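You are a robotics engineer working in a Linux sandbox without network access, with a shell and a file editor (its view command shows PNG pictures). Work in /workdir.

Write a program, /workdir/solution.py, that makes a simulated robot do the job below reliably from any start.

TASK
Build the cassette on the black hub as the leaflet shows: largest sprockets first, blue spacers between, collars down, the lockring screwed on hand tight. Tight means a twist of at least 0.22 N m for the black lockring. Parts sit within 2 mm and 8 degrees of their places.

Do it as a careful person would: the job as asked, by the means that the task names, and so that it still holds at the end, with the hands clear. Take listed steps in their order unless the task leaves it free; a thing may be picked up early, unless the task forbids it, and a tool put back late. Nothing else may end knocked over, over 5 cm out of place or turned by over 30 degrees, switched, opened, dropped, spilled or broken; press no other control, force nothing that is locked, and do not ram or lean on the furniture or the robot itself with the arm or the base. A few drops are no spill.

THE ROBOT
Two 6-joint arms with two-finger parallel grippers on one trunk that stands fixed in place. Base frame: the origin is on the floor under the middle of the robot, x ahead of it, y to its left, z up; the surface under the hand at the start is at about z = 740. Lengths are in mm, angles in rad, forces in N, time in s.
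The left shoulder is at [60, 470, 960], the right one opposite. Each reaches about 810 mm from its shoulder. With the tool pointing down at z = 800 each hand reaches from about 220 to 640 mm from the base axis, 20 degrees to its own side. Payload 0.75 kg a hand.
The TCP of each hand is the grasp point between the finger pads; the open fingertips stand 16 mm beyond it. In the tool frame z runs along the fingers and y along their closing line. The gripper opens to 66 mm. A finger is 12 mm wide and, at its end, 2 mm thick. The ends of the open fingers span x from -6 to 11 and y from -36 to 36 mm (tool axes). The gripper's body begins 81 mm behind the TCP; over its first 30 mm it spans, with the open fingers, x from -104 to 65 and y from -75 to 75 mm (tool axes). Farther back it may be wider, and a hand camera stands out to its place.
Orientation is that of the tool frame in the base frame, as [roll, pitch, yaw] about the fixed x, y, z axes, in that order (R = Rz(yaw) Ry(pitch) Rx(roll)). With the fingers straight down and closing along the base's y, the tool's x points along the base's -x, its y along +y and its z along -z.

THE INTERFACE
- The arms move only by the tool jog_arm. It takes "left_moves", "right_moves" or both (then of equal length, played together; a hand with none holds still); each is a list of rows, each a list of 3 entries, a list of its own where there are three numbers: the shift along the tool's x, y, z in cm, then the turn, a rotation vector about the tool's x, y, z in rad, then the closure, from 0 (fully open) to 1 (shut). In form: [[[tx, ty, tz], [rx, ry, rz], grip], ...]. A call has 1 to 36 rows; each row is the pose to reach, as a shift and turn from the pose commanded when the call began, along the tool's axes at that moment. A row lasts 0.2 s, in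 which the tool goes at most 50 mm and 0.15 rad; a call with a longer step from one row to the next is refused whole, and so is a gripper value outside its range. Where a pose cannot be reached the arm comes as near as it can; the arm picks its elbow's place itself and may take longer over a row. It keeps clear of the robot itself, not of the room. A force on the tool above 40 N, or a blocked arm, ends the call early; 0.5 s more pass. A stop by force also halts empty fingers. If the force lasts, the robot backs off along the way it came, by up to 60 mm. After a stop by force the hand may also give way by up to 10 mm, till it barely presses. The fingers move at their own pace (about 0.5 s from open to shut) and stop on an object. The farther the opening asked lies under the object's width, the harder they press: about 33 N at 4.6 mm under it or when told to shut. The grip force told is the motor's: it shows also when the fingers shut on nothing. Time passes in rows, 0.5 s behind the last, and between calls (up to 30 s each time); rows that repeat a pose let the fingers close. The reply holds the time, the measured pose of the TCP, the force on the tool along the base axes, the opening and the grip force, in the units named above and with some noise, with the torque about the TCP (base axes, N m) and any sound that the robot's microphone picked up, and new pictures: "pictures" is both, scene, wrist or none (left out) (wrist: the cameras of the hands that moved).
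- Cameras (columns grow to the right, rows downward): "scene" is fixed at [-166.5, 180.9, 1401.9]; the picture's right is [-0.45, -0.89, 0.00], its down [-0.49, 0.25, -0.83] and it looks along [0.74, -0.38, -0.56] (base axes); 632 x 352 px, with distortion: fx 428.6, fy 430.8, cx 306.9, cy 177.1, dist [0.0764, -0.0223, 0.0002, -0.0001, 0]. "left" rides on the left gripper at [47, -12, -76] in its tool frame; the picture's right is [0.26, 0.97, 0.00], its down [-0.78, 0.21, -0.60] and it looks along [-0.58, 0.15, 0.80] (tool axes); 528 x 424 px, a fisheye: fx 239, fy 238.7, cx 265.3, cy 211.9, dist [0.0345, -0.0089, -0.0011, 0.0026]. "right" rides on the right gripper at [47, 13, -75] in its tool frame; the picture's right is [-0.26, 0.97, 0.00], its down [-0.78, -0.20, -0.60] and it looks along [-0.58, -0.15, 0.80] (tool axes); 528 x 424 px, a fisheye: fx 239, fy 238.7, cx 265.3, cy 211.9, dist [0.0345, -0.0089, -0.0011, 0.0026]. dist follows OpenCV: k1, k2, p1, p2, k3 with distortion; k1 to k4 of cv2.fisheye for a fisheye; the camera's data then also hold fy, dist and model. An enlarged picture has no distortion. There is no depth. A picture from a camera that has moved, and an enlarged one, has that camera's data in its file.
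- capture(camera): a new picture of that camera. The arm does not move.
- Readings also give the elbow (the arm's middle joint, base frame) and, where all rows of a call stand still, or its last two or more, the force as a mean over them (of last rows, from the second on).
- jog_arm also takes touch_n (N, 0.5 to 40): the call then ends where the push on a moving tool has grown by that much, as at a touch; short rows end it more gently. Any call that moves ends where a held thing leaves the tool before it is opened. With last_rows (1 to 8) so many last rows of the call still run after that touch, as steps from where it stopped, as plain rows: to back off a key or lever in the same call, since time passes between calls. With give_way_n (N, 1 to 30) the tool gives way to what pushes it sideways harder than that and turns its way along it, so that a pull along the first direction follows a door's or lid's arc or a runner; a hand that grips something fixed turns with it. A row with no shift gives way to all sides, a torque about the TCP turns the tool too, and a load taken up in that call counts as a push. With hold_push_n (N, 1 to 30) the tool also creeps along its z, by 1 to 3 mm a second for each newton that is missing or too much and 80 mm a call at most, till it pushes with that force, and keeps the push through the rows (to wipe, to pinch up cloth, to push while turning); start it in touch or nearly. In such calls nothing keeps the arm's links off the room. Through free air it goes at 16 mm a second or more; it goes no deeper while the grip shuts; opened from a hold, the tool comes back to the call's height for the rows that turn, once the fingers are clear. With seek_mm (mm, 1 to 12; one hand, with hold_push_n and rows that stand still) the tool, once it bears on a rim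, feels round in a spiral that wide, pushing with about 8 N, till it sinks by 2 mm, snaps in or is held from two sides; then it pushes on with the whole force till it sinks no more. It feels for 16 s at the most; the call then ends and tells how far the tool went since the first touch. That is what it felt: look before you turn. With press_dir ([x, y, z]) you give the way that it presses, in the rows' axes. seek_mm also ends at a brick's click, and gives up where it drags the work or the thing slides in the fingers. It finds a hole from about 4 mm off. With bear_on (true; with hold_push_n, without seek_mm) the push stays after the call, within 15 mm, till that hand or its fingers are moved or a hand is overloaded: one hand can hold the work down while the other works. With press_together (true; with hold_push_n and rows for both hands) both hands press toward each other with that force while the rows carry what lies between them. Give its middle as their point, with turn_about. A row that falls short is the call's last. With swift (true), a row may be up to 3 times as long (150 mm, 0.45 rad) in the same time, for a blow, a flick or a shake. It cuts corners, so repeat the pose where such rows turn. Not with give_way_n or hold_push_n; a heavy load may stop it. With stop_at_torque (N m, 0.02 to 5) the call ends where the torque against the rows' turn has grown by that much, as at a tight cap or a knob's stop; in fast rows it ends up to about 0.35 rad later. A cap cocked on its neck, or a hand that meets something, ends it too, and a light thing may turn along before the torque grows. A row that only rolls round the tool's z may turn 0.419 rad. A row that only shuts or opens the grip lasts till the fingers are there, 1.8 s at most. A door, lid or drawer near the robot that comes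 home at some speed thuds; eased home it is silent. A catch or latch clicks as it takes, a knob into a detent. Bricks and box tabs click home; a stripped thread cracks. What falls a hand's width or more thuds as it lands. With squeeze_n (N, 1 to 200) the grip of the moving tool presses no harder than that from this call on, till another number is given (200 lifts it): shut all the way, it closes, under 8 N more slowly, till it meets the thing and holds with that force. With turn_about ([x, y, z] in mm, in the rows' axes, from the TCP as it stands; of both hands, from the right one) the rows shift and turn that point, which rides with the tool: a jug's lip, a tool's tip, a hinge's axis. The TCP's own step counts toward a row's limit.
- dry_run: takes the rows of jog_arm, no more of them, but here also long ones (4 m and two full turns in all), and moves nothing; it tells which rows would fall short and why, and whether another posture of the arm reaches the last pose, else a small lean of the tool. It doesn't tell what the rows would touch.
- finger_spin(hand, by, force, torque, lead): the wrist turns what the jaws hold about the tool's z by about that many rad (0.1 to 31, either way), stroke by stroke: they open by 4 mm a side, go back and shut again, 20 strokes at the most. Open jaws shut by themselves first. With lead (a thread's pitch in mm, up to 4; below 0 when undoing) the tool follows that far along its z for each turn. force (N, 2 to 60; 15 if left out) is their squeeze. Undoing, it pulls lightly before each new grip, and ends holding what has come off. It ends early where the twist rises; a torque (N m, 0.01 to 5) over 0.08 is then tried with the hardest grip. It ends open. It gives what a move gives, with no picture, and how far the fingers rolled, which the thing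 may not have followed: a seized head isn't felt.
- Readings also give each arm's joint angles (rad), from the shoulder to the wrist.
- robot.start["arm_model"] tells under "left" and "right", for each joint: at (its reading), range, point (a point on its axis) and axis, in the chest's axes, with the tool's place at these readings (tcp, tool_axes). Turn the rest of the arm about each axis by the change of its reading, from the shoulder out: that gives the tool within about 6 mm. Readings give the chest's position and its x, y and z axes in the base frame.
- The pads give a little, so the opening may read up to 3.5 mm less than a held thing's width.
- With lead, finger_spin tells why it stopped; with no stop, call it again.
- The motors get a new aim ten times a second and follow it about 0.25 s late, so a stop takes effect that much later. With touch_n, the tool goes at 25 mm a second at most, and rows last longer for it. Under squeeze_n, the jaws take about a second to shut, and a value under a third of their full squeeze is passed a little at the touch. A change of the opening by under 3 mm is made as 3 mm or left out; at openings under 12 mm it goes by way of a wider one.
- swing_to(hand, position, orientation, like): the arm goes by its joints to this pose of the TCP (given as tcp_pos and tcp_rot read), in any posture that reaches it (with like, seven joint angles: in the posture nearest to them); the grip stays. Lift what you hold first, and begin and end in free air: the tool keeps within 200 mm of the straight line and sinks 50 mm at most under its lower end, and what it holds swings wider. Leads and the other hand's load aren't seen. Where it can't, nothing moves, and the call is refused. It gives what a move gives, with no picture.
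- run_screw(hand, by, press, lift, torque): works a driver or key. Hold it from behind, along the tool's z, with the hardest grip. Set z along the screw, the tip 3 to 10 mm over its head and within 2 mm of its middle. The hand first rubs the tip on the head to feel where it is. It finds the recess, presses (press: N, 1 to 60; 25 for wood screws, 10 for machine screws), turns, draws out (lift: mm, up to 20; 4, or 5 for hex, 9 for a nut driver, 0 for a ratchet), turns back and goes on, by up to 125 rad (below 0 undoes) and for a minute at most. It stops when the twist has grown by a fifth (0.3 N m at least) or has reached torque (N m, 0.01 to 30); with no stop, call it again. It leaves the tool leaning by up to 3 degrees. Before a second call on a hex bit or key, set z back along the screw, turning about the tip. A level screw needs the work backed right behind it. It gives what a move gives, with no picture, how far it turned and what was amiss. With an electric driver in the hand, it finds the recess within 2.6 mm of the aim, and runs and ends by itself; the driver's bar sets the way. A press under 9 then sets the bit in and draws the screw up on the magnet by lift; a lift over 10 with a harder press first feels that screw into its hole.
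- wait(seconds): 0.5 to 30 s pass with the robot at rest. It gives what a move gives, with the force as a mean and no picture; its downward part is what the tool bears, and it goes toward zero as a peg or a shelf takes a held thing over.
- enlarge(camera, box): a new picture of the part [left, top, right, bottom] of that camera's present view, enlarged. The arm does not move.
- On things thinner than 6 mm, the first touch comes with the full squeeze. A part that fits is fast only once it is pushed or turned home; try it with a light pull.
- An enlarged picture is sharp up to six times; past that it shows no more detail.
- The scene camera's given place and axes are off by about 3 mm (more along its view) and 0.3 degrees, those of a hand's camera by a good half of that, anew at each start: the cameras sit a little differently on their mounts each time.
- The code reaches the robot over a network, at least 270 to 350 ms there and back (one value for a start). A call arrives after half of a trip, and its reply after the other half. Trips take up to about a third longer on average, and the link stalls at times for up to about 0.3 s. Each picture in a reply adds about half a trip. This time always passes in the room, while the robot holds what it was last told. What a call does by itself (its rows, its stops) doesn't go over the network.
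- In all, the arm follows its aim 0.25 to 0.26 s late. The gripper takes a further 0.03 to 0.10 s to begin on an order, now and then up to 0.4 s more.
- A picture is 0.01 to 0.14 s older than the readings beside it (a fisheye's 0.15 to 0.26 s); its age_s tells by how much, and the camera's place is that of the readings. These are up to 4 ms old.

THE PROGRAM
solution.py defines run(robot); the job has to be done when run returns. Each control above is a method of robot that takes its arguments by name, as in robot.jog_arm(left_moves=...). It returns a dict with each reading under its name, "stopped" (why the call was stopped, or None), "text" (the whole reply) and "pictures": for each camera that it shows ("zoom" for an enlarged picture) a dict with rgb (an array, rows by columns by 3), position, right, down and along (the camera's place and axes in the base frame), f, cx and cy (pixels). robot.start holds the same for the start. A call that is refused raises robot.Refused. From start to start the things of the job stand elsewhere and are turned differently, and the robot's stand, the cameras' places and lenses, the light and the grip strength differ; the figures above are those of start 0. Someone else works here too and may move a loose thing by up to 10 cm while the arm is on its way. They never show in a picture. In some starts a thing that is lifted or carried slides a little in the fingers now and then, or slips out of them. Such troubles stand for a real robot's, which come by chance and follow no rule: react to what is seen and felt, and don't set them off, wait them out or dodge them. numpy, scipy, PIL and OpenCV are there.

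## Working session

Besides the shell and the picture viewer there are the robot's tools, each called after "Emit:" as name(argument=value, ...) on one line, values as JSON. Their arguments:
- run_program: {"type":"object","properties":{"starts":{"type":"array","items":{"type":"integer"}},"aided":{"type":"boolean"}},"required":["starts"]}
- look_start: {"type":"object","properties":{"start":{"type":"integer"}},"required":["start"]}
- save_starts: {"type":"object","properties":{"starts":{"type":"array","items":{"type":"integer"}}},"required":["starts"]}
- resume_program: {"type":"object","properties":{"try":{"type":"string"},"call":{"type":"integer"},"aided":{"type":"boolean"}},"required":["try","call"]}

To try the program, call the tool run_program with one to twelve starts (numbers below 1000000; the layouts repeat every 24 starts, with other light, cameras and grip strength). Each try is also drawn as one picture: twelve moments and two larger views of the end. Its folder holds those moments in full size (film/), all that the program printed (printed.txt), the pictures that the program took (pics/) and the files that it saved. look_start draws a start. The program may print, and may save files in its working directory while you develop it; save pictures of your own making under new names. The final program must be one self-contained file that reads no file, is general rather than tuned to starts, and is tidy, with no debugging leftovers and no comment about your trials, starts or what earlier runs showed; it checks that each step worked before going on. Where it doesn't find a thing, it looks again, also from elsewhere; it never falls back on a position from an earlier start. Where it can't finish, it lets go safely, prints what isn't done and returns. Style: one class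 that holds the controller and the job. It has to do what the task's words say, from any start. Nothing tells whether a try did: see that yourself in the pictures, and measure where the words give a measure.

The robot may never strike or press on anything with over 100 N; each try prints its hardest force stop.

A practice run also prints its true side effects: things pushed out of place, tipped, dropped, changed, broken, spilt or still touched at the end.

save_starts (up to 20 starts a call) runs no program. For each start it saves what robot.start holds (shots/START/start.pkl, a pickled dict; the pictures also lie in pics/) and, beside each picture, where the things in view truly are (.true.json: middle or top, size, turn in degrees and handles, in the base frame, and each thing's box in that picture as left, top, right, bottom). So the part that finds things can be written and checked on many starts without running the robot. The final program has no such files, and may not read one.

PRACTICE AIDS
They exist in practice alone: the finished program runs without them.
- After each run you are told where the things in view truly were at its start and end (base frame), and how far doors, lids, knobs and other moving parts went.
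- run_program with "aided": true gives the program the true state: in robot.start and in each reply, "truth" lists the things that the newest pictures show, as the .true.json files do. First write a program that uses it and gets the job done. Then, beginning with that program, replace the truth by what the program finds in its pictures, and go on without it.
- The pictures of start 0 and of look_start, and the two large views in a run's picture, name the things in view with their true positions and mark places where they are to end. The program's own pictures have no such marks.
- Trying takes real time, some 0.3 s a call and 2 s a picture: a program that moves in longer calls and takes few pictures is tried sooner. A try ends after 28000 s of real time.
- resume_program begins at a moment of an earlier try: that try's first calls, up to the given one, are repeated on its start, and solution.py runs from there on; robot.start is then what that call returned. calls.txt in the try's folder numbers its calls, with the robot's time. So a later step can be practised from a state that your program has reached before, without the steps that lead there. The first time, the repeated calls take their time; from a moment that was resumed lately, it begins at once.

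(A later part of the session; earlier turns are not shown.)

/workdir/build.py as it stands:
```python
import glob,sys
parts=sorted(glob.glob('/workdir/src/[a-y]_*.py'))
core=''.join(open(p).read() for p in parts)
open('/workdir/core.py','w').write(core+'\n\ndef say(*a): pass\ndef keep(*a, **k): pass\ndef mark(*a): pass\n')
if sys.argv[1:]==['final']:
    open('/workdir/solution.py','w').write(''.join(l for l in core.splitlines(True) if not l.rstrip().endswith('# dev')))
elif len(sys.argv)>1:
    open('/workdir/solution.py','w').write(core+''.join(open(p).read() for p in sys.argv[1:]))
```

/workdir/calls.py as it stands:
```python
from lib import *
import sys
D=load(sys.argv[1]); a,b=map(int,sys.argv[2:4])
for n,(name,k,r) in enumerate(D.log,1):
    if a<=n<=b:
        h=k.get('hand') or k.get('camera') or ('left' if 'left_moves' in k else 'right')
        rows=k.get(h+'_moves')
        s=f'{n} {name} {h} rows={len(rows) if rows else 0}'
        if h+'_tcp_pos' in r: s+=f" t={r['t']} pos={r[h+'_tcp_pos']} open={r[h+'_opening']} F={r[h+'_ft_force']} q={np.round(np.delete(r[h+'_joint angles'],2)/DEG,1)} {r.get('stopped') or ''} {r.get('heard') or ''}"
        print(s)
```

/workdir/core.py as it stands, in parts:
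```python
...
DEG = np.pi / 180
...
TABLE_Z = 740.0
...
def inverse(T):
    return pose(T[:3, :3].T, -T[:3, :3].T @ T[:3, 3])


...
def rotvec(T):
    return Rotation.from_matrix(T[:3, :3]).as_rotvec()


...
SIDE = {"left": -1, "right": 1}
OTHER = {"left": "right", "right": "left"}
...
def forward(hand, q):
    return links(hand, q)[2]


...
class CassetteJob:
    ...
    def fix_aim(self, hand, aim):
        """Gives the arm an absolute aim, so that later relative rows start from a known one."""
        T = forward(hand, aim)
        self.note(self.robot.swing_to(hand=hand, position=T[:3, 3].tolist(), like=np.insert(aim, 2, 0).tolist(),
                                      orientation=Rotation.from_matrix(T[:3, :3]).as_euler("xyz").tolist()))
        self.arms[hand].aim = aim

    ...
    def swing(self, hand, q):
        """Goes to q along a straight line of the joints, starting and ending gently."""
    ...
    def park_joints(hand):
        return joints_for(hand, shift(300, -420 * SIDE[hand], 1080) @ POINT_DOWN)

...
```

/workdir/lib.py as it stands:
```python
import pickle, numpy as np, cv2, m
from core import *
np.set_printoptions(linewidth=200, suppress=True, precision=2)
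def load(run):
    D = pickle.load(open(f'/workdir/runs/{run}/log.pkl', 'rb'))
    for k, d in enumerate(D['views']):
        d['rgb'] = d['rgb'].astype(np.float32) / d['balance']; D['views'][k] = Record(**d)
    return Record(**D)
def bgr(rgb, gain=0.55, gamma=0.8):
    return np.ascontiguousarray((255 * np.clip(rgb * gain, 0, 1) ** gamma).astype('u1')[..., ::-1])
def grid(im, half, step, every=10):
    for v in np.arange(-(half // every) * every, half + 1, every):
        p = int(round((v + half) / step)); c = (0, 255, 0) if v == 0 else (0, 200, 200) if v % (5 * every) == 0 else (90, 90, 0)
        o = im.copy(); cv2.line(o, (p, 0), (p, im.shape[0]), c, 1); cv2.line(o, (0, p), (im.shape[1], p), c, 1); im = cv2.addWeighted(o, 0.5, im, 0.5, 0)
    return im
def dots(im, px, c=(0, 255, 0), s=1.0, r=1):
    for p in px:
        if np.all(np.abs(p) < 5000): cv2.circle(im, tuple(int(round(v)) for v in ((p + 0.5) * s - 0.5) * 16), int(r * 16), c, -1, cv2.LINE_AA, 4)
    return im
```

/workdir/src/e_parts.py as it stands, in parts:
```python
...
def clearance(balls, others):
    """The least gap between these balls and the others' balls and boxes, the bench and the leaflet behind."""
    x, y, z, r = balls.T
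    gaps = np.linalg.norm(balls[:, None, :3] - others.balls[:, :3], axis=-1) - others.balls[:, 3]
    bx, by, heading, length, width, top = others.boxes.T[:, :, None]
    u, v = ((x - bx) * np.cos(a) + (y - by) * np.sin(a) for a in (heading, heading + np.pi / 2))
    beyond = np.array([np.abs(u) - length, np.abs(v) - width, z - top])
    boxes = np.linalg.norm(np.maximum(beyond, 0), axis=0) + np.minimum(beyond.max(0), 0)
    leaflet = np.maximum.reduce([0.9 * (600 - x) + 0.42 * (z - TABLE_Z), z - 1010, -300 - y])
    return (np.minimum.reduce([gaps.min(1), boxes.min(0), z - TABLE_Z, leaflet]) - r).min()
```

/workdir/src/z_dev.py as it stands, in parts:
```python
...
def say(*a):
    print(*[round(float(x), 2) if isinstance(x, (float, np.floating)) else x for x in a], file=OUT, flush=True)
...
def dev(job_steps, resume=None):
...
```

View /workdir/v/m.png

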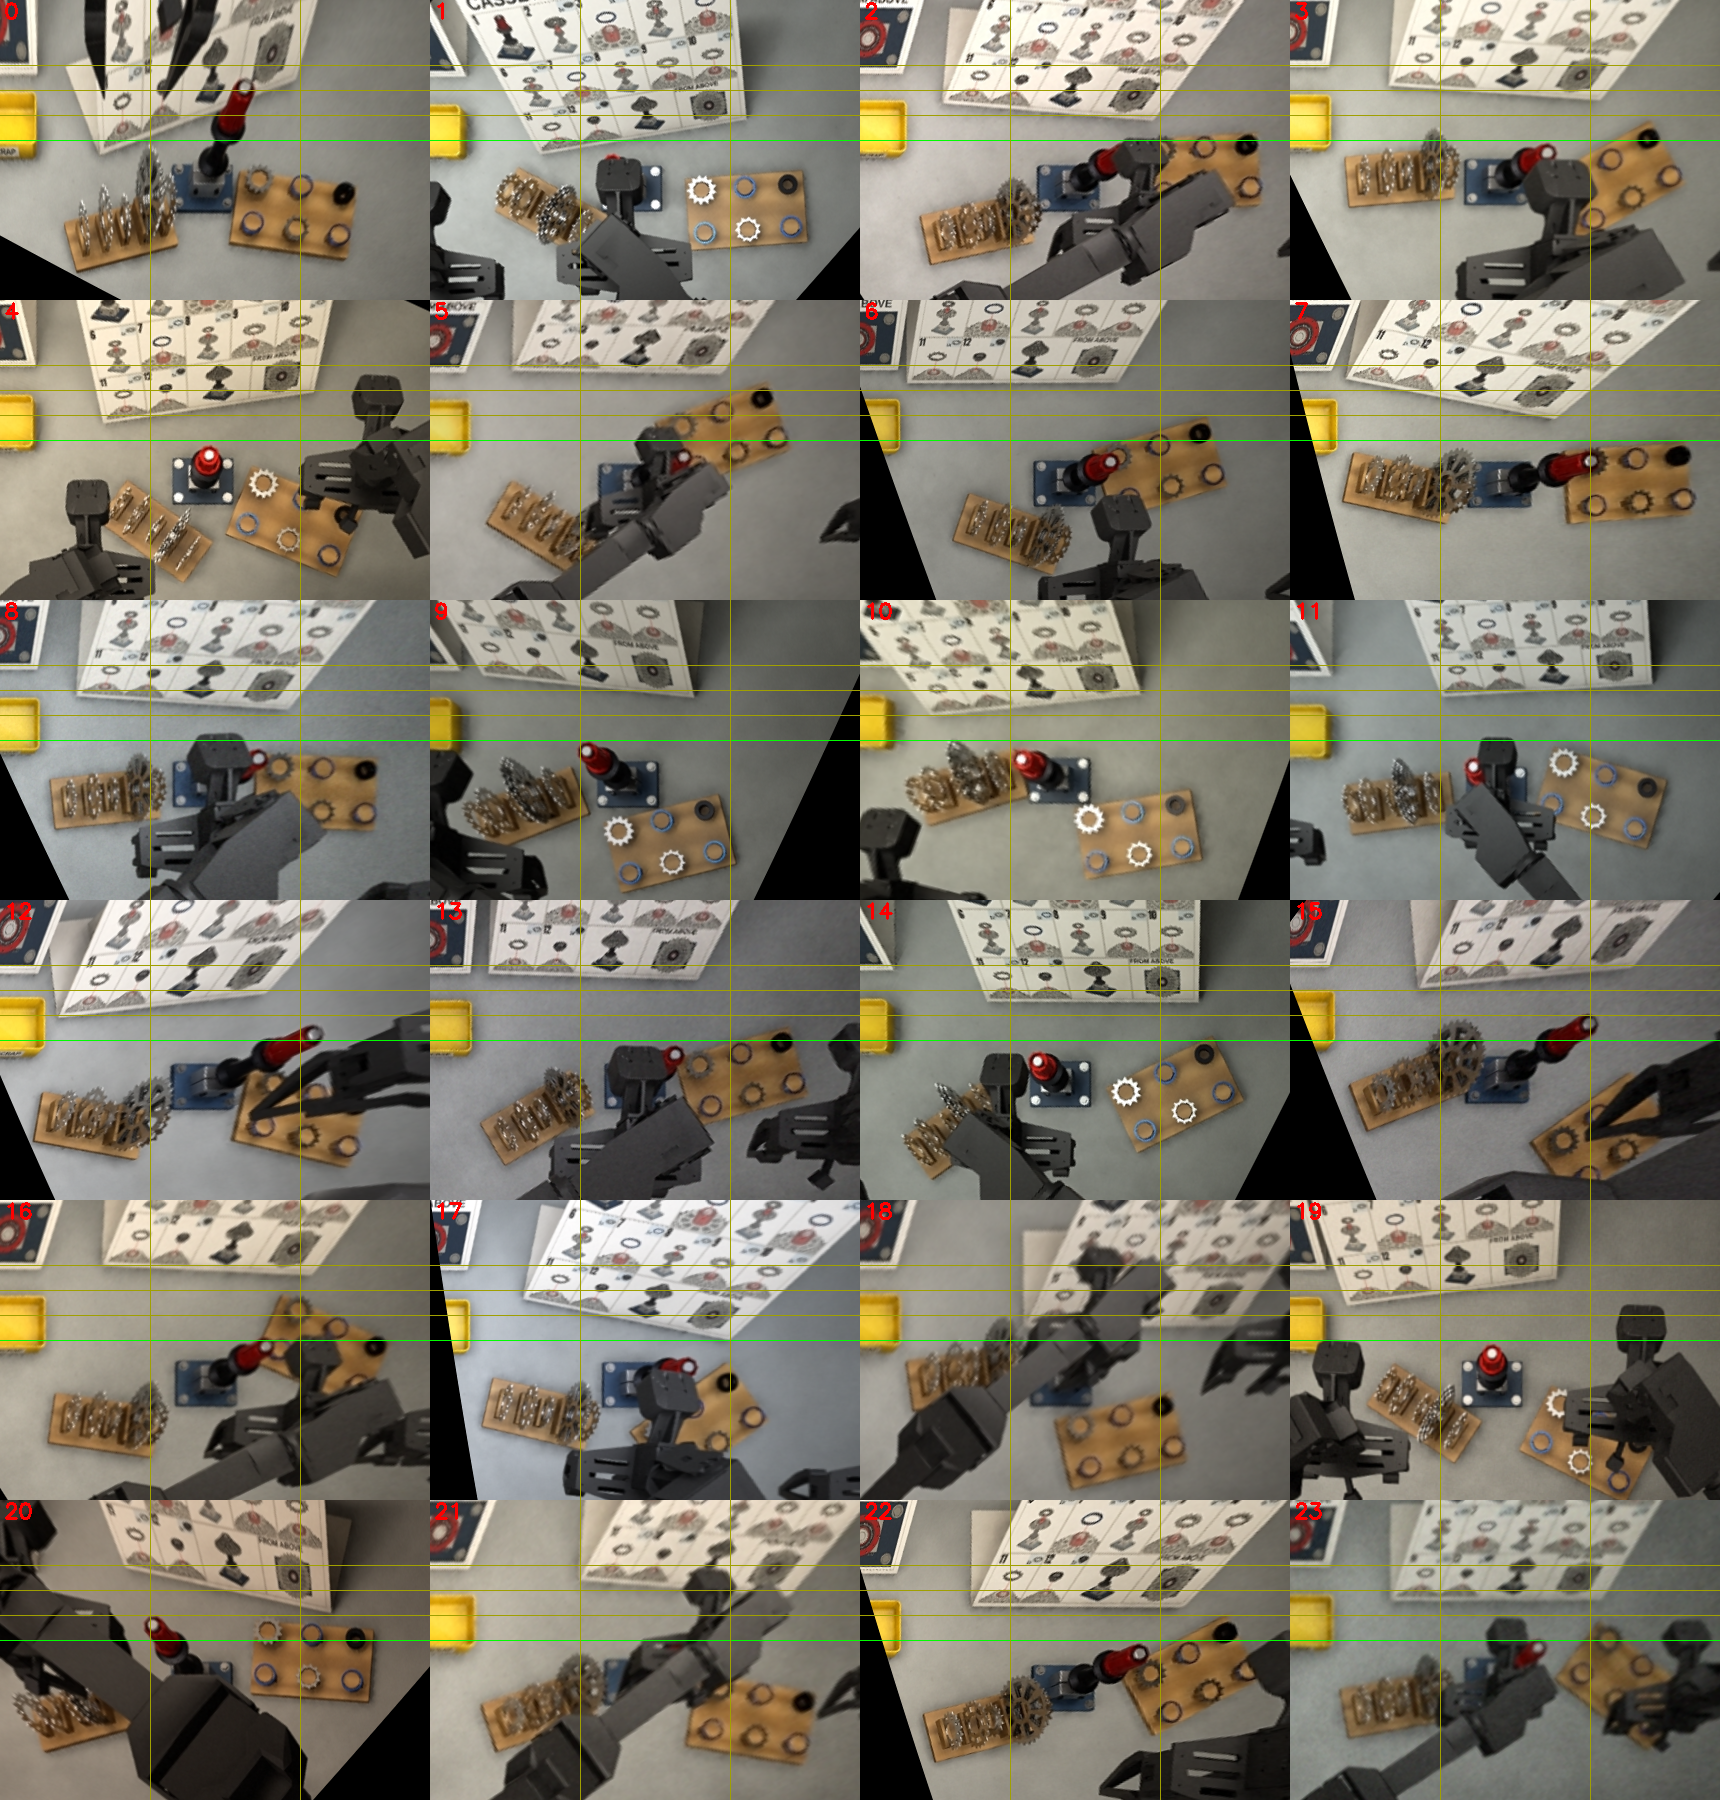

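```bash
cd /workdir && cat > ed.py <<'E'
def sub(path, old, new, count=1):
    path='/workdir/src/'+path; s=open(path).read(); assert old in s,(path,old); open(path,'w').write(s.replace(old,new,count))
E
python3 - <<'E'
from ed import sub
sub('e_parts.py','''    leaflet = np.maximum.reduce([0.9 * (600 - x) + 0.42 * (z - TABLE_Z), z - 1010, -300 - y])
''','''    front = max(590, (bx + length * np.abs(np.cos(heading)) + width * np.abs(np.sin(heading))).max() + 12)
    leaflet = np.maximum.reduce([0.9 * (front - x) + 0.42 * (z - TABLE_Z), z - 1010, -420 - y])
''')
E
python3 build.py src/z_dev.py; python3 fake.py 5 16 20 2 3| cut -c1-150
```

```text
== layout 5 [423.5   68.5   -2.12] [ 613.6  -294.24   -1.22]
   sprocket cluster   carry 522 grasp [0.75 0.35]|grasp [0.75 0.35]|heading 0.35
   first spacer       carry 439 grasp [0.59 0.77]|grasp [0.59 0.77]|heading 0.77
   21-tooth sprocket  carry 518 grasp [0.56 0.35]|grasp [0.56 0.35]|heading 0.35
   second spacer      carry 384 grasp [0.23 0.9 ]|grasp [0.23 0.9 ]|heading 0.9
   19-tooth sprocket  carry 435 grasp [0.75 0.34]|grasp [0.75 0.34]|heading 0.34
   third spacer       carry 433 grasp [0.58 0.77]|grasp [0.58 0.77]|heading 0.77
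   17-tooth sprocket  carry 445 grasp [0.86 0.33]|grasp [0.86 0.33]|heading 0.33
   15-tooth sprocket  carry 411 grasp [0.57 0.34]|grasp [0.57 0.34]|heading 0.34
   13-tooth sprocket  carry 388 grasp [0.25 0.77]|grasp [0.25 0.77]|heading 0.77
   11-tooth sprocket  carry 353 grasp [0.7  0.77]|grasp [0.7  0.77]|heading 0.77
   lockring           carry 419 grasp [0.36 0.91]|grasp [0.36 0.91]|heading 0.91|ring margin 0.44|ring margin 0.55|ring margin 0.44
   rows 2104 cpu 5
== layout 16 [424.5   99.5   -1.71] [ 573.06 -334.57   -1.99]
   sprocket cluster   carry 466 grasp [0.79 0.35]|grasp [0.79 0.35]|heading 0.35
   first spacer       carry 370 grasp [0.62 0.77]|grasp [0.62 0.77]|heading 0.77
   21-tooth sprocket  carry 711 grasp [0.77 0.35]|grasp [0.77 0.35]|heading 0.35
   second spacer      carry 411 grasp [0.58 0.77]|grasp [0.58 0.77]|heading 0.77
   19-tooth sprocket  carry 308 grasp [0.66 0.35]|grasp [0.66 0.35]|heading 0.35
   third spacer       carry 459 grasp [0.84 0.77]|grasp [0.84 0.77]|heading 0.77
   17-tooth sprocket  carry 463 grasp [0.96 0.33]|grasp [0.96 0.33]|heading 0.33
   15-tooth sprocket  carry 443 grasp [0.73 0.34]|grasp [0.73 0.34]|heading 0.34
   13-tooth sprocket  carry 391 grasp [0.31 0.77]|grasp [0.31 0.77]|heading 0.77
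   11-tooth sprocket  carry 397 grasp [0.77 0.77]|grasp [0.77 0.77]|heading 0.77
   lockring           carry 445 grasp [0.77 0.77]|grasp [0.77 0.77]|heading 0.77|ring margin 0.44|ring margin 0.55|ring margin 0.44
   rows 2171 cpu 5
== layout 20 [450.5 119.5  -1.3] [ 557.   -325.     -1.64]
   sprocket cluster   carry 386 grasp [0.61 0.35]|grasp [0.61 0.35]|heading 0.35
   first spacer       carry 364 grasp [0.75 0.77]|grasp [0.75 0.77]|heading 0.77
   21-tooth sprocket  carry 480 grasp [0.85 0.35]|grasp [0.85 0.35]|heading 0.35
   second spacer      carry 388 grasp [0.56 0.77]|grasp [0.56 0.77]|heading 0.77
   19-tooth sprocket  carry 493 grasp [0.45 0.34]|grasp [0.45 0.34]|heading 0.34
   third spacer       carry 469 grasp [0.83 0.77]|grasp [0.83 0.77]|heading 0.77
   17-tooth sprocket  carry 497 grasp [0.89 0.34]|grasp [0.89 0.34]|heading 0.34
   15-tooth sprocket  carry 536 grasp [0.74 0.34]|grasp [0.74 0.34]|heading 0.34
   13-tooth sprocket  carry 388 grasp [0.47 0.76]|grasp [0.47 0.76]|heading 0.76
   11-tooth sprocket  carry 395 grasp [0.77 0.77]|grasp [0.77 0.77]|heading 0.77
   lockring           carry 432 grasp [0.7  0.77]|grasp [0.7  0.77]|heading 0.77|ring margin 0.44|ring margin 0.55|ring margin 0.44
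   rows 2117 cpu 5
== layout 2 [427.    76.    -1.36] [ 543.03 -363.72   -1.5 ]
   sprocket cluster   carry 387 grasp [0.54 0.34]|grasp [0.54 0.34]|heading 0.34
   first spacer       carry 382 grasp [0.81 0.77]|grasp [0.81 0.77]|heading 0.77
   21-tooth sprocket  carry 415 grasp [0.82 0.33]|grasp [0.82 0.33]|heading 0.33
   second spacer      carry 409 grasp [0.62 0.77]|grasp [0.62 0.77]|heading 0.77
   19-tooth sprocket  carry 526 grasp [0.34 0.34]|grasp [0.34 0.34]|heading 0.34
   third spacer       carry 469 grasp [0.83 0.77]|grasp [0.83 0.77]|heading 0.77
   17-tooth sprocket  carry 471 grasp [0.89 0.34]|grasp [0.89 0.34]|heading 0.34
   15-tooth sprocket  carry 536 grasp [0.68 0.34]|grasp [0.68 0.34]|heading 0.34
   13-tooth sprocket  carry 334 grasp [0.64 0.73]|grasp [0.64 0.73]|heading 0.73
   11-tooth sprocket  carry 427 grasp [0.81 0.77]|grasp [0.81 0.77]|heading 0.77
   lockring           carry 463 grasp [0.72 0.77]|grasp [0.72 0.77]|heading 0.77|ring margin 0.44|ring margin 0.55|ring margin 0.44
   rows 2123 cpu 5
== layout 3 [516.5   84.5   -1.49] [ 511.47 -340.7    -1.06]
   sprocket cluster   carry 307 grasp [0.5  0.35]|grasp [0.5  0.35]|heading 0.35
   first spacer       carry 383 grasp [0.87 0.77]|grasp [0.87 0.77]|heading 0.77
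   21-tooth sprocket  carry 401 grasp [0.69 0.35]|grasp [0.69 0.35]|heading 0.35
   second spacer      carry 367 grasp [0.72 0.77]|grasp [0.72 0.77]|heading 0.77
   19-tooth sprocket  carry 265 grasp [0.28 0.35]|grasp [0.28 0.35]|heading 0.35
   third spacer       carry 494 grasp [0.81 0.77]|grasp [0.81 0.77]|heading 0.77
   17-tooth sprocket  carry 506 grasp [0.8  0.34]|grasp [0.8  0.34]|heading 0.34
   15-tooth sprocket  carry 385 grasp [0.54 0.34]|grasp [0.54 0.34]|heading 0.34
   13-tooth sprocket  carry 420 grasp [0.78 0.76]|grasp [0.78 0.76]|heading 0.76
   11-tooth sprocket  carry 420 grasp [0.81 0.77]|grasp [0.81 0.77]|heading 0.77
   lockring           carry 425 grasp [0.71 0.77]|grasp [0.71 0.77]|heading 0.77|ring margin 0.44|ring margin 0.55|ring margin 0.44
   rows 2159 cpu 5
```

Emit:
run_program(starts=[2,4,5,6])

```text
start 2: the program ran to its end; ended at 959 s after 435 calls; force stops 0; side effects: none; picture: runs/028_start2/film.png
truly, at the start (base frame, mm): sprocket cluster middle [437.0, 36.0, 812.0], turned 103.0 degrees; blue spacer middle [495.0, -282.0, 763.0], turned -86.0 degrees; twenty-one-tooth sprocket middle [418.0, 115.0, 794.0], turned 13.0 degrees; blue spacer middle [506.0, -451.0, 763.0], turned -86.0 degrees; nineteen-tooth sprocket middle [444.0, -2.0, 790.0], turned 13.0 degrees; blue spacer middle [585.0, -361.0, 763.0], turned -86.0 degrees; seventeen-tooth sprocket middle [410.0, 154.0, 786.0], turned 13.0 degrees; fifteen-tooth sprocket middle [428.0, 77.0, 782.0], turned -77.0 degrees; thirteen-tooth sprocket middle [579.0, -276.0, 764.0], turned -86.0 degrees; eleven-tooth sprocket middle [501.0, -366.0, 764.0], turned -86.0 degrees; black lockring middle [590.0, -446.0, 757.0], turned -86.0 degrees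; sprocket holder middle [428.0, 76.0, 759.0], turned -77.0 degrees
truly, at the end (base frame, mm): sprocket cluster middle [510.0, -105.0, 868.0], turned -50.0 degrees; blue spacer middle [510.0, -105.0, 875.0], turned -100.0 degrees; twenty-one-tooth sprocket middle [510.0, -105.0, 877.0], turned -50.0 degrees; blue spacer middle [510.0, -105.0, 883.0], turned -100.0 degrees; nineteen-tooth sprocket middle [510.0, -105.0, 881.0], turned -90.0 degrees; blue spacer middle [510.0, -105.0, 879.0], turned -100.0 degrees; seventeen-tooth sprocket middle [510.0, -105.0, 885.0], turned -50.0 degrees; fifteen-tooth sprocket middle [510.0, -105.0, 888.0], turned -90.0 degrees; thirteen-tooth sprocket middle [510.0, -105.0, 893.0], turned -90.0 degrees; eleven-tooth sprocket middle [510.0, -105.0, 897.0], turned -10.0 degrees; black lockring middle [510.0, -105.0, 899.0], turned 171.0 degrees; peg board middle [542.0, -364.0, 752.0], turned -86.0 degrees
The cassette is built and its lockring is tight.

start 4: the program ran to its end; ended at 685 s after 296 calls; force stops 0; side effects: none; picture: runs/028_start4/film.png
truly, at the start (base frame, mm): sprocket cluster middle [386.0, -45.0, 812.0], turned 54.0 degrees; blue spacer middle [422.0, -191.0, 763.0], turned -111.0 degrees; twenty-one-tooth sprocket middle [432.0, 22.0, 794.0], turned -36.0 degrees; blue spacer middle [361.0, -350.0, 763.0], turned -111.0 degrees; nineteen-tooth sprocket middle [362.0, -75.0, 790.0], turned -36.0 degrees; blue spacer middle [470.0, -301.0, 763.0], turned -111.0 degrees; seventeen-tooth sprocket middle [456.0, 54.0, 786.0], turned -36.0 degrees; fifteen-tooth sprocket middle [411.0, -11.0, 782.0], turned -126.0 degrees; thirteen-tooth sprocket middle [500.0, -221.0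, 764.0], turned -111.0 degrees; eleven-tooth sprocket middle [392.0, -270.0, 764.0], turned -111.0 degrees; black lockring middle [439.0, -380.0, 757.0], turned -111.0 degrees; peg board middle [431.0, -285.0, 752.0], turned -111.0 degrees; sprocket holder middle [411.0, -11.0, 759.0], turned -126.0 degrees; cassette leaflet middle [750.0, -102.0, 873.0], turned -82.0 degrees
truly, at the end (base frame, mm): sprocket cluster middle [510.0, -106.0, 868.0], turned -90.0 degrees; blue spacer middle [510.0, -105.0, 875.0], turned -160.0 degrees; twenty-one-tooth sprocket middle [510.0, -106.0, 877.0], turned -90.0 degrees; blue spacer middle [510.0, -105.0, 883.0], turned 20.0 degrees; nineteen-tooth sprocket middle [510.0, -105.0, 881.0], turned -91.0 degrees; blue spacer middle [510.0, -105.0, 879.0], turned -159.0 degrees; seventeen-tooth sprocket middle [510.0, -105.0, 885.0], turned -51.0 degrees; fifteen-tooth sprocket middle [510.0, -105.0, 888.0], turned -90.0 degrees; thirteen-tooth sprocket middle [500.0, -221.0, 764.0], turned -111.0 degrees; eleven-tooth sprocket middle [392.0, -270.0, 764.0], turned -111.0 degrees; black lockring middle [439.0, -380.0, 757.0], turned -111.0 degrees; peg board middle [431.0, -285.0, 752.0], turned -111.0 degrees; new ratchet ring middle [470.0, 550.0, 744.0], turned -90.0 degrees; black freehub body middle [500.0, 615.0, 760.0], turned -90.0 degrees; ratchet spring middle [540.0, 550.0, 743.0], turned -90.0 degrees
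Trying again: the 13-tooth sprocket left the fingers
Not done: the 13-tooth sprocket is lost

start 5: the program ran to its end; ended at 1007 s after 470 calls; force stops 0; side effects: none; picture: runs/028_start5/film.png
truly, at the start (base frame, mm): sprocket cluster middle [403.0, 32.0, 812.0], turned 59.0 degrees; blue spacer middle [545.0, -228.0, 763.0], turned -70.0 degrees; twenty-one-tooth sprocket middle [443.0, 103.0, 794.0], turned -31.0 degrees; blue spacer middle [602.0, -388.0, 763.0], turned -70.0 degrees; nineteen-tooth sprocket middle [382.0, 0.0, 790.0], turned -31.0 degrees; blue spacer middle [652.0, -280.0, 763.0], turned -70.0 degrees; seventeen-tooth sprocket middle [465.0, 137.0, 786.0], turned -31.0 degrees; fifteen-tooth sprocket middle [425.0, 68.0, 782.0], turned -121.0 degrees; thirteen-tooth sprocket middle [624.0, -200.0, 764.0], turned -70.0 degrees; eleven-tooth sprocket middle [573.0, -308.0, 764.0], turned -70.0 degrees; black lockring middle [681.0, -360.0, 757.0], turned -70.0 degrees; sprocket holder middle [424.0, 67.0, 759.0], turned -121.0 degrees; yellow scrap tray middle [620.0, 290.0, 755.0], turned -90.0 degrees
truly, at the end (base frame, mm): sprocket cluster middle [510.0, -106.0, 868.0], turned -90.0 degrees; blue spacer middle [510.0, -105.0, 875.0], turned -101.0 degrees; twenty-one-tooth sprocket middle [510.0, -105.0, 877.0], turned -90.0 degrees; blue spacer middle [510.0, -105.0, 883.0], turned 2.0 degrees; nineteen-tooth sprocket middle [510.0, -105.0, 881.0], turned -90.0 degrees; blue spacer middle [510.0, -105.0, 879.0], turned 0.0 degrees; seventeen-tooth sprocket middle [510.0, -105.0, 885.0], turned -50.0 degrees; fifteen-tooth sprocket middle [510.0, -105.0, 888.0], turned -90.0 degrees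; thirteen-tooth sprocket middle [510.0, -105.0, 893.0], turned -50.0 degrees; eleven-tooth sprocket middle [510.0, -105.0, 897.0], turned -50.0 degrees; black lockring middle [510.0, -105.0, 899.0], turned -179.0 degrees; new ratchet ring middle [470.0, 550.0, 744.0], turned -90.0 degrees; ratchet spring middle [540.0, 550.0, 743.0], turned -90.0 degrees
The cassette is built and its lockring is tight.

start 6: the program ran to its end; ended at 442 s after 197 calls; force stops 0; side effects: none; picture: runs/028_start6/film.png
truly, at the start (base frame, mm): sprocket cluster middle [396.0, -36.0, 812.0], turned 71.0 degrees; blue spacer middle [476.0, -223.0, 763.0], turned -74.0 degrees; twenty-one-tooth sprocket middle [421.0, 41.0, 794.0], turned -19.0 degrees; blue spacer middle [522.0, -387.0, 763.0], turned -74.0 degrees; nineteen-tooth sprocket middle [382.0, -72.0, 790.0], turned -19.0 degrees; blue spacer middle [580.0, -282.0, 763.0], turned -74.0 degrees; seventeen-tooth sprocket middle [435.0, 79.0, 786.0], turned -19.0 degrees; fifteen-tooth sprocket middle [410.0, 3.0, 782.0], turned -109.0 degrees; thirteen-tooth sprocket middle [557.0, -200.0, 764.0], turned -74.0 degrees; eleven-tooth sprocket middle [499.0, -305.0, 764.0], turned -74.0 degrees; black lockring middle [603.0, -364.0, 757.0], turned -74.0 degrees; sprocket holder middle [410.0, 3.0, 759.0], turned -109.0 degrees
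truly, at the end (base frame, mm): sprocket cluster middle [510.0, -106.0, 868.0], turned -90.0 degrees; blue spacer middle [510.0, -105.0, 875.0], turned -140.0 degrees; twenty-one-tooth sprocket middle [510.0, -105.0, 877.0], turned -90.0 degrees; blue spacer middle [522.0, -387.0, 763.0], turned -74.0 degrees; nineteen-tooth sprocket middle [380.0, -66.0, 790.0], turned -19.0 degrees; blue spacer middle [510.0, -105.0, 879.0], turned -100.0 degrees; seventeen-tooth sprocket middle [435.0, 84.0, 786.0], turned -20.0 degrees; fifteen-tooth sprocket middle [410.0, 9.0, 782.0], turned -152.0 degrees; thirteen-tooth sprocket middle [557.0, -200.0, 764.0], turned -74.0 degrees; eleven-tooth sprocket middle [499.0, -305.0, 764.0], turned -74.0 degrees; black lockring middle [603.0, -364.0, 757.0], turned -74.0 degrees; peg board middle [540.0, -294.0, 752.0], turned -74.0 degrees
Trying again: left hand out of reach, approached as far as the arm can
Trying again: left hand out of reach, approached as far as the arm can
Trying again: left hand out of reach, approached as far as the arm can
Trying again: left hand out of reach, approached as far as the arm can
Trying again: left hand out of reach, approached as far as the arm can
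Not done: left hand out of reach, approached as far as the arm can
```

```bash
cd /workdir && sed -n '/done 13-tooth/,$p' runs/028_start2/dev.txt | cut -c1-160; echo =======; sed -n '/done 11-tooth/,$p' runs/028_start5/dev.txt | cut -c1-160
```

```text
## done 13-tooth sprocket call 312 t 690.4 real 731
  grasp [0.84 0.7 ]
  close [0.41 0.43 0.12] [-0.14 -0.09  0.05] 0.67
  grasp [0.83 0.7 ]
    settled 6 0.66 -0.31
  gripped 46.0 33.5 [-0.18  0.19  0.21]
  heading 0.7
    wide 0.68
  held [-0.77  1.24 -0.28] [-0.09 -0.05 -0.25] 0.68 hub [-0.61  0.6  -0.59] 0.65
       off [-0.4   0.98 12.83] [-0.13  0.16 -0.18]
## brought 11-tooth sprocket call 329 t 722.8 real 761
    settled 1 0.58 3.35
  held [-0.05  0.23 -0.07] [ 0.06 -0.03  0.08] 0.69 hub [-0.75  0.5  -0.61] 0.7
       off [0.23 0.83 3.75] [ 0.43 -0.36  0.4 ]
    settled 2 0.33 4.89
  pressed [ 0.46  0.64 -2.22] [-0.2, 0.4, 8.0] 46.0
  held [ 0.16  0.13 -0.24] [-1.45  1.18 -0.01] 0.62 hub [-0.6   0.76 -0.46] 0.72
       off [ 0.48  0.43 -2.6 ] [-1.53  1.18 -0.02]
  seat [ 0.4   0.38 -0.04] [-0.04  0.13 -0.06] 0.61 hub [-0.67  0.59 -0.55] 0.7
## done 11-tooth sprocket call 340 t 738.9 real 817
  grasp [0.67 0.7 ]
  close [-0.45  0.28 -1.08] [-0.04 -0.04  0.  ] 0.57
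  grasp [0.66 0.7 ]
    settled 5 0.43 -0.3
  gripped 37.8 32.8 [ 0.64 -0.08  0.26]
  heading 0.7
  held [-1.02 -0.31  0.12] [-0.23 -0.09  0.  ] 0.51 hub [-0.71  0.48 -0.25] 0.7
       off [-0.45  0.24 30.87] [-0.1   0.06 -0.09]
## brought lockring call 356 t 770.1 real 843
    settled 1 0.58 2.98
  held [ 0.26 -0.09 -0.04] [-0.05  0.07 -0.  ] 0.56 hub [ 3.09  2.4  -5.12] 0.28
       off [ 0.2  -0.29  3.17] [ 0.15 -0.02 -0.06]
    settled 3 0.18 3.54
  pressed [ 0.38 -0.13 -2.77] [-11.0, -8.7, 2.3] 37.8
  held [-0.19  0.52  0.12] [-0.02  0.03  0.  ] 0.57 hub [-0.47  0.52 -0.45] 0.33
       off [ 0.04  0.18 -2.46] [-0.26 -0.07 -0.05]
  ring [-0.36 -0.23  4.57] [-0.08  0.1   0.  ] 0.71
    settled 0 1.05 1.05
  stroke 0 -55 0.04 -1.06 -0.5 None
    settled 0 1.45 -0.14
  stroke 1 -55 0.05 0.13 0.0 None
    settled 0 1.42 -0.54
  stroke 2 -55 0.03 0.53 0.6 None
  ring [-0.42 -0.16  3.78] [-0.1   0.16 -0.  ] 0.72
    settled 2 0.6 1.03
  stroke 3 -55 0.03 -2.06 0.4 None
    settled 0 0.94 0.44
  stroke 4 -55 0.05 -0.45 0.2 None
    settled 0 0.32 -0.2
  stroke 5 -55 0.05 0.19 -0.2 None
  ring [-0.18 -0.23  3.02] [-0.08  0.12 -0.  ] 0.71
    settled 0 0.48 -0.48
  stroke 6 -55 0.03 0.47 0.7 None
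    settled 1 0.39 0.74
  stroke 7 -55 0.02 1.82 0.5 None
    settled 0 0.71 1.02
  stroke 8 -55 0.04 -1.03 -0.3 None
  ring [-0.1  -0.54  1.67] [-0.09  0.07  0.  ] 0.71
    settled 0 0.51 0.2
  stroke 9 -55 0.03 -0.21 -0.2 None
    settled 0 0.79 -0.18
  stroke 10 -55 0.04 0.17 -0.1 None
    settled 0 1.13 -0.66
  stroke 11 -55 0.22 0.64 -0.1 None
  ring [-0.55 -0.43  1.29] [-0.12  0.1   0.  ] 0.71
    settled 2 0.71 1.28
  stroke 12 51 0.33 -1.69 4.1 None
  stroke 12 47 0.49 -1.69 3.7 None
  ring [-0.34 -0.15  1.23] [-0.09  0.15 -0.  ] 0.68
## done lockring call 433 t 950.4 real 1109
## end call 435 t 958.6 real 1114
=======
## done 11-tooth sprocket call 342 t 746.4 real 890
  grasp [0.23 0.78]
  close [ 0.1   0.73 -0.97] [ 0.   -0.05 -0.  ] 0.59
  grasp [0.22 0.78]
    settled 11 0.66 0.01
  gripped 37.6 32.9 [-0.38  0.52  0.11]
  heading 0.78
  held [-1.16  0.11 -0.37] [-0.18 -0.07  0.  ] 0.56 hub [-0.16  0.33 -0.54] 0.67
       off [-1.22  0.76 28.54] [-0.35  0.22 -0.22]
## brought lockring call 364 t 784.8 real 919
    settled 0 0.4 8.28
  held [-0.4   0.49  0.46] [0.09 0.23 0.  ] 0.58 hub [-0.17  0.66 -0.51] 0.49
       off [-0.41  0.92  8.83] [-0.1   0.24  0.01]
    settled 6 0.23 3.7
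  pressed [ 0.45  1.13 -2.78] [-10.2, -8.5, 2.7] 37.6
  held [-0.06 -0.79  0.07] [-0.04 -0.03 -0.  ] 0.61 hub [ 0.11  0.54 -0.66] 0.34
       off [ 0.11  0.25 -2.55] [-0.11 -0.08  0.09]
  ring [-0.15 -0.31  4.37] [-0.05  0.06  0.  ] 0.76
    settled 4 0.86 -0.08
  stroke 0 -55 0.03 -2.3 0.1 None
    settled 1 0.8 -0.97
  stroke 1 -55 0.0 1.36 0.8 None
    settled 6 0.81 -0.04
  stroke 2 -55 -0.03 2.47 0.4 None
  ring [-0.15 -0.28  3.65] [-0.01  0.06 -0.  ] 0.74
    settled 2 1.19 -0.09
  stroke 3 -55 0.04 -2.62 0.4 None
    settled 1 0.65 -0.52
  stroke 4 -55 -0.01 2.14 -0.5 None
    settled 0 1.01 0.96
  stroke 5 -55 0.03 -0.95 0.1 None
  ring [-0.13 -0.5   2.84] [-0.07 -0.01  0.  ] 0.7
    settled 0 0.86 -0.64
  stroke 6 -55 0.01 0.64 0.7 None
    settled 0 0.22 0.14
  stroke 7 -55 0.01 -0.14 0.7 None
    settled 7 1.1 -0.15
  stroke 8 -55 0.04 1.74 -0.2 None
  ring [-0.13 -0.35  2.  ] [-0.07  0.07 -0.  ] 0.76
    settled 0 0.5 0.06
  stroke 9 -55 0.02 -0.06 0.6 None
    settled 2 0.33 1.1
  stroke 10 -55 0.03 -2.27 1.0 None
    settled 0 1.1 -1.02
  stroke 11 -55 0.26 1.02 0.3 None
  ring [-0.17 -0.44  1.35] [-0.1   0.01  0.  ] 0.73
    settled 0 0.99 0.43
  stroke 12 51 0.35 -0.42 2.5 None
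  stroke 12 47 0.19 -0.42 2.8 None
  stroke 12 43 0.25 -0.42 3.3 None
  stroke 12 39 0.29 -0.42 2.9 None
  stroke 12 35 0.38 -0.42 3.1 None
  stroke 12 31 0.3 -0.42 1.9 None
  stroke 12 27 0.24 -0.42 2.1 None
  stroke 12 23 0.38 -0.42 2.7 None
  stroke 12 19 0.46 -0.42 2.3 None
  ring [-0.15 -0.23  1.5 ] [-0.07 -0.    0.  ] 0.72
## done lockring call 468 t 998.3 real 1217
## end call 470 t 1006.9 real 1221
```

```bash
cd /workdir && sed -n '/done 15-tooth/,$p' runs/028_start4/dev.txt | cut -c1-260; echo =======; sed -n '/done second/,$p' runs/028_start6/dev.txt | cut -c1-420 | head -24; python3 calls.py 028_start6 158 175 | cut -c1-220
```

```text
## done 15-tooth sprocket call 286 t 660.2 real 673
  grasp [0.75 0.74]
  close [-0.86 -1.26 -0.67] [-0.03 -0.07 -0.01] 0.77
  grasp [0.78 0.73]
    settled 1 0.59 0.59
  gripped 53.6 32.6 [-0.16 -0.67 -0.36]
call 294 jog_arm t 679.0 STOP stopped in row 6 (right hand): the held thing left the tool; the commanded pose is now the measured one [] [302.3, 420.6, 1080.2] [500.6, -222.9, 801.2]
TROUBLE the 13-tooth sprocket left the fingers
## end call 296 t 684.7 real 690
=======
## done second spacer call 168 t 378.9 real 371
  grasp [0.52 0.35]
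  close [-0.27 -1.41  1.13] [ 0.56 -0.25  2.58] 0.64
  grasp [0.52 0.35]
call 174 jog_arm t 398.2 STOP None [('left hand out of reach, approached as far as the arm can', "row 7 (row 7: the arm would meet the robot's body; short by 7.0 mm and 0.0 rad)")] [336.3, -18.7, 832.0] [299.8, -420.5, 1079.8]
TROUBLE left hand out of reach, approached as far as the arm can
  grasp [0.52 0.35]
  close [-0.14  0.23  0.09] [0.11 0.08 0.1 ] 0.65
  grasp [0.52 0.35]
call 179 jog_arm t 406.4 STOP None [('left hand out of reach, approached as far as the arm can', "row 7 (row 7: the arm would meet the robot's body; short by 10.0 mm and 0.0 rad)")] [336.1, -16.7, 831.3] [299.9, -420.6, 1080.0]
TROUBLE left hand out of reach, approached as far as the arm can
  grasp [0.52 0.35]
  close [-0.16  0.1  -0.04] [ 0.02 -0.02  0.01] 0.66
  grasp [0.52 0.35]
call 184 jog_arm t 414.4 STOP None [('left hand out of reach, approached as far as the arm can', "row 7 (row 7: the arm would meet the robot's body; short by 6.0 mm and 0.0 rad)")] [335.6, -19.6, 831.3] [299.7, -420.6, 1080.4]
TROUBLE left hand out of reach, approached as far as the arm can
  grasp [0.52 0.35]
  close [ 0.18 -0.13  0.05] [-0.   -0.01 -0.02] 0.65
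  grasp [0.52 0.35]
call 189 jog_arm t 422.6 STOP None [('left hand out of reach, approached as far as the arm can', "row 7 (row 7: the arm would meet the robot's body; short by 7.0 mm and 0.0 rad)")] [336.1, -19.2, 830.3] [299.7, -420.6, 1080.5]
TROUBLE left hand out of reach, approached as far as the arm can
  grasp [0.52 0.35]
  close [0.01 0.02 0.04] [ 0.    0.03 -0.02] 0.66
  grasp [0.52 0.35]
158 jog_arm right rows=1 t=364.3 pos=[512.2, -108.9, 915.9] open=40.3 F=[12.0, 8.9, 0.6] q=[38.7 39.8 58.3 -0.4 69.3 -1.7]  
159 jog_arm right rows=2 t=365.6 pos=[512.2, -109.2, 914.3] open=40.3 F=[0.7, 0.3, -2.2] q=[38.7 39.7 58.6 -0.5 69.  -1.7]  
160 enlarge right rows=0
161 jog_arm right rows=1 t=367.2 pos=[511.8, -109.1, 914.1] open=40.3 F=[1.3, 2.1, 3.9] q=[38.7 39.7 58.6 -0.3 69.  -1.8]  
162 jog_arm right rows=1 t=368.2 pos=[511.4, -109.4, 912.6] open=40.3 F=[2.2, 2.1, 3.6] q=[38.7 39.7 58.9 -0.3 68.8 -1.8]  
163 jog_arm right rows=12 t=371.6 pos=[511.2, -109.7, 900.7] open=40.3 F=[-8.6, -6.6, 0.2] q=[38.7 41.1 58.7 -0.2 68.7 -1.8]  
164 enlarge right rows=0
165 jog_arm right rows=6 t=374.1 pos=[511.2, -109.5, 894.2] open=40.3 F=[14.6, 10.3, -0.9] q=[38.7 40.8 60.5 -0.3 66.5 -1.8]  
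166 jog_arm right rows=3 t=375.6 pos=[511.3, -109.6, 893.7] open=52.4 F=[9.5, 6.9, 1.0] q=[38.7 40.7 60.7 -0.4 66.2 -1.7]  
167 jog_arm right rows=11 t=378.9 pos=[510.9, -109.9, 923.9] open=52.4 F=[2.1, 2.6, -0.3] q=[38.7 39.5 57.1 -0.3 71.2 -1.7]  
168 enlarge right rows=0
169 jog_arm right rows=20 t=384.2 pos=[300.3, -420.6, 1079.3] open=52.4 F=[2.9, -0.2, -0.4] q=[ 11.6 -21.2 107.8   0.   93.8  11.7]  
170 jog_arm left rows=3 t=385.8 pos=[301.4, 420.8, 1079.6] open=19.2 F=[-2.4, -0.6, -3.1] q=[ 11.5 -21.3 107.8   0.1  93.3  11.6]  
171 jog_arm left rows=24 t=391.4 pos=[450.1, 222.5, 947.7] open=19.2 F=[-5.7, 6.2, 0.6] q=[ 49.3  13.8 106.4 -55.5  54.6 -38.3]  
172 jog_arm left rows=15 t=395.3 pos=[358.4, 38.4, 835.1] open=19.2 F=[-0.8, 1.6, -0.6] q=[ 67.9  31.5 105.7 -83.2  35.  -63.7]  
173 enlarge left rows=0
174 jog_arm left rows=11 t=398.2 pos=[336.3, -18.7, 832.0] open=19.2 F=[-1.5, 10.0, 3.2] q=[ 73.5  38.3  93.9 -76.3  40.4 -68.5]  
175 swing_to left rows=0 t=399.3 pos=[336.2, -18.9, 831.9] open=19.2 F=[-0.2, 0.4, 0.0] q=[ 73.5  38.4  93.7 -75.9  40.5 -68.9]  
```

```bash
cd /workdir && cat > src/zz_probe.py <<'E'
def probe(job):
    for hand in SIDE: job.fix_aim(hand, job.arms[hand].q)
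    out=[]
    for hand in ('left','right'):
        job.swing(OTHER[hand], job.park_joints(OTHER[hand]))
        job.swing(hand, job.park_joints(hand))
        rng=np.random.default_rng(1)
        for k in range(40 if hand=='left' else 10):
            q0=job.arms[hand].aim
            q=np.array([30,rng.uniform(-10,60),rng.uniform(50,110),rng.uniform(-90,90),rng.uniform(30,95),rng.uniform(-120,120)])*DEG
            if forward(hand,q)[2,3]<800: q[1]-=0.4
            path=[q0+(q-q0)*s for s in np.linspace(0,1,7)[1:]]+[q+np.r_[a*DEG,0,0,0,0,0] for a in np.arange(15,75,2)]
            steps=[inverse(forward(hand,q0))@forward(hand,p) for p in path]
            rows=[[(s[:3,3]/10).tolist(),rotvec(s).tolist(),0.0] for s in steps]
            try: r=job.robot._r.dry_run(**{hand+'_moves':rows}); text=r['text']
            except Exception as e: text='REFUSED '+str(e)
            out.append((hand,path,text))
            say(hand,q/DEG,text[:600])
    pickle.dump(out,open('probe.pkl','wb'))
run=dev(probe)
E
python3 build.py src/z_dev.py src/zz_probe.py
```

```text
(no output)
```

Emit:
run_program(starts=[6])

```text
start 6: the program ran to its end; ended at 33 s after 56 calls; force stops 0; side effects: none; picture: runs/029_start6/film.png
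truly, at the start (base frame, mm): sprocket cluster middle [396.0, -36.0, 812.0], turned 71.0 degrees; blue spacer middle [476.0, -223.0, 763.0], turned -74.0 degrees; twenty-one-tooth sprocket middle [421.0, 41.0, 794.0], turned -19.0 degrees; blue spacer middle [522.0, -387.0, 763.0], turned -74.0 degrees; nineteen-tooth sprocket middle [382.0, -72.0, 790.0], turned -19.0 degrees; blue spacer middle [580.0, -282.0, 763.0], turned -74.0 degrees; seventeen-tooth sprocket middle [435.0, 79.0, 786.0], turned -19.0 degrees; fifteen-tooth sprocket middle [410.0, 3.0, 782.0], turned -109.0 degrees; thirteen-tooth sprocket middle [557.0, -200.0, 764.0], turned -74.0 degrees; eleven-tooth sprocket middle [499.0, -305.0, 764.0], turned -74.0 degrees; black lockring middle [603.0, -364.0, 757.0], turned -74.0 degrees; sprocket holder middle [410.0, 3.0, 759.0], turned -109.0 degrees
truly, at the end (base frame, mm): sprocket cluster middle [396.0, -36.0, 812.0], turned 71.0 degrees; blue spacer middle [476.0, -223.0, 763.0], turned -74.0 degrees; twenty-one-tooth sprocket middle [421.0, 41.0, 794.0], turned -19.0 degrees; blue spacer middle [522.0, -387.0, 763.0], turned -74.0 degrees; nineteen-tooth sprocket middle [382.0, -72.0, 790.0], turned -19.0 degrees; blue spacer middle [580.0, -282.0, 763.0], turned -74.0 degrees; seventeen-tooth sprocket middle [435.0, 79.0, 786.0], turned -19.0 degrees; fifteen-tooth sprocket middle [410.0, 3.0, 782.0], turned -109.0 degrees; thirteen-tooth sprocket middle [557.0, -200.0, 764.0], turned -74.0 degrees; eleven-tooth sprocket middle [499.0, -305.0, 764.0], turned -74.0 degrees; black lockring middle [603.0, -364.0, 757.0], turned -74.0 degrees; new ratchet ring middle [470.0, 550.0, 744.0], turned -90.0 degrees; peg board middle [540.0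, -293.0, 752.0], turned -74.0 degrees
```

```bash
cd /workdir && head -12 runs/029_start6/dev.txt | cut -c1-900
```

```text
left [ 30.    25.83 107.03 -64.05  91.66 -45.16] every row is in reach
left [  30.     19.63   99.66  -16.34   65.72 -113.39] left hand would fall short: row 15, 16, 17, 18, 19, 20, 21, 22, 23, 24, 25, 26, 27, 28, 29, 30, 31, 32, 33, 34, 35, 36 (row 15: joint 6 at its end (1 is at the shoulder); short by 5.0 mm and 1.204 rad; another posture of the arm reaches the last pose)
left [ 30.    42.75  82.29 -30.65  81.25 -47.23] left hand would fall short: row 21, 22, 23, 24, 25, 26, 27, 28, 29, 30, 31, 32, 33, 34, 35, 36 (row 21: the arm would meet the robot's body; short by 16.0 mm and 0.035 rad; no clear posture reaches the last pose from here)
left [ 30.    21.74  58.04 -17.44  43.22 -57.04] every row is in reach
left [ 30.    42.53  66.82  -2.67  93.75 110.8 ] left hand would fall short: row 24, 25, 26, 27, 28, 29, 30, 31, 32, 33, 34, 35, 36 (row 24: the arm would meet the robot's body; short by 14.0 mm and 0.035 rad; no clear posture reaches the last pose from here; it does with the tool turned by [-0.262, -0.017, -0.052] rad about the base axes)
left [ 30.    40.74  82.47 -40.16  40.44 112.78] left hand would fall short: row 26, 27, 28, 29, 30, 31, 32, 33, 34, 35, 36 (row 26: the arm would meet the robot's body; short by 15.0 mm and 0.035 rad; no clear posture reaches the last pose from here)
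left [30.   26.12 56.95 22.23 80.48 27.12] every row is in reach
left [  30.     54.21   52.38    5.15   59.86 -105.04] left hand would fall short: row 23, 24, 25, 26, 27, 28, 29, 30, 31, 32, 33, 34, 35, 36 (row 23: the arm would meet the robot's body; short by 19.0 mm and 0.035 rad; no clear posture reaches the last pose from here)
left [ 30.    11.97 101.16  16.73  46.91  81.57] every row is in reach
left [30.   25.66 80.65 45.55 39.61 76.71] every row is in reach
left [ 30.    37.83  97.23 -55.51  82.15 -74.08] left hand would fall short: row 21, 22, 23, 24, 25, 26, 27, 28, 29, 30, 31, 32, 33, 34, 35, 36 (row 21: the arm would meet the robot's body; short by 12.0 mm and 0.035 rad; no clear posture reaches the last pose from here)
left [ 30.    -4.29 101.31  65.03  86.97  -6.74] every row is in reach
```

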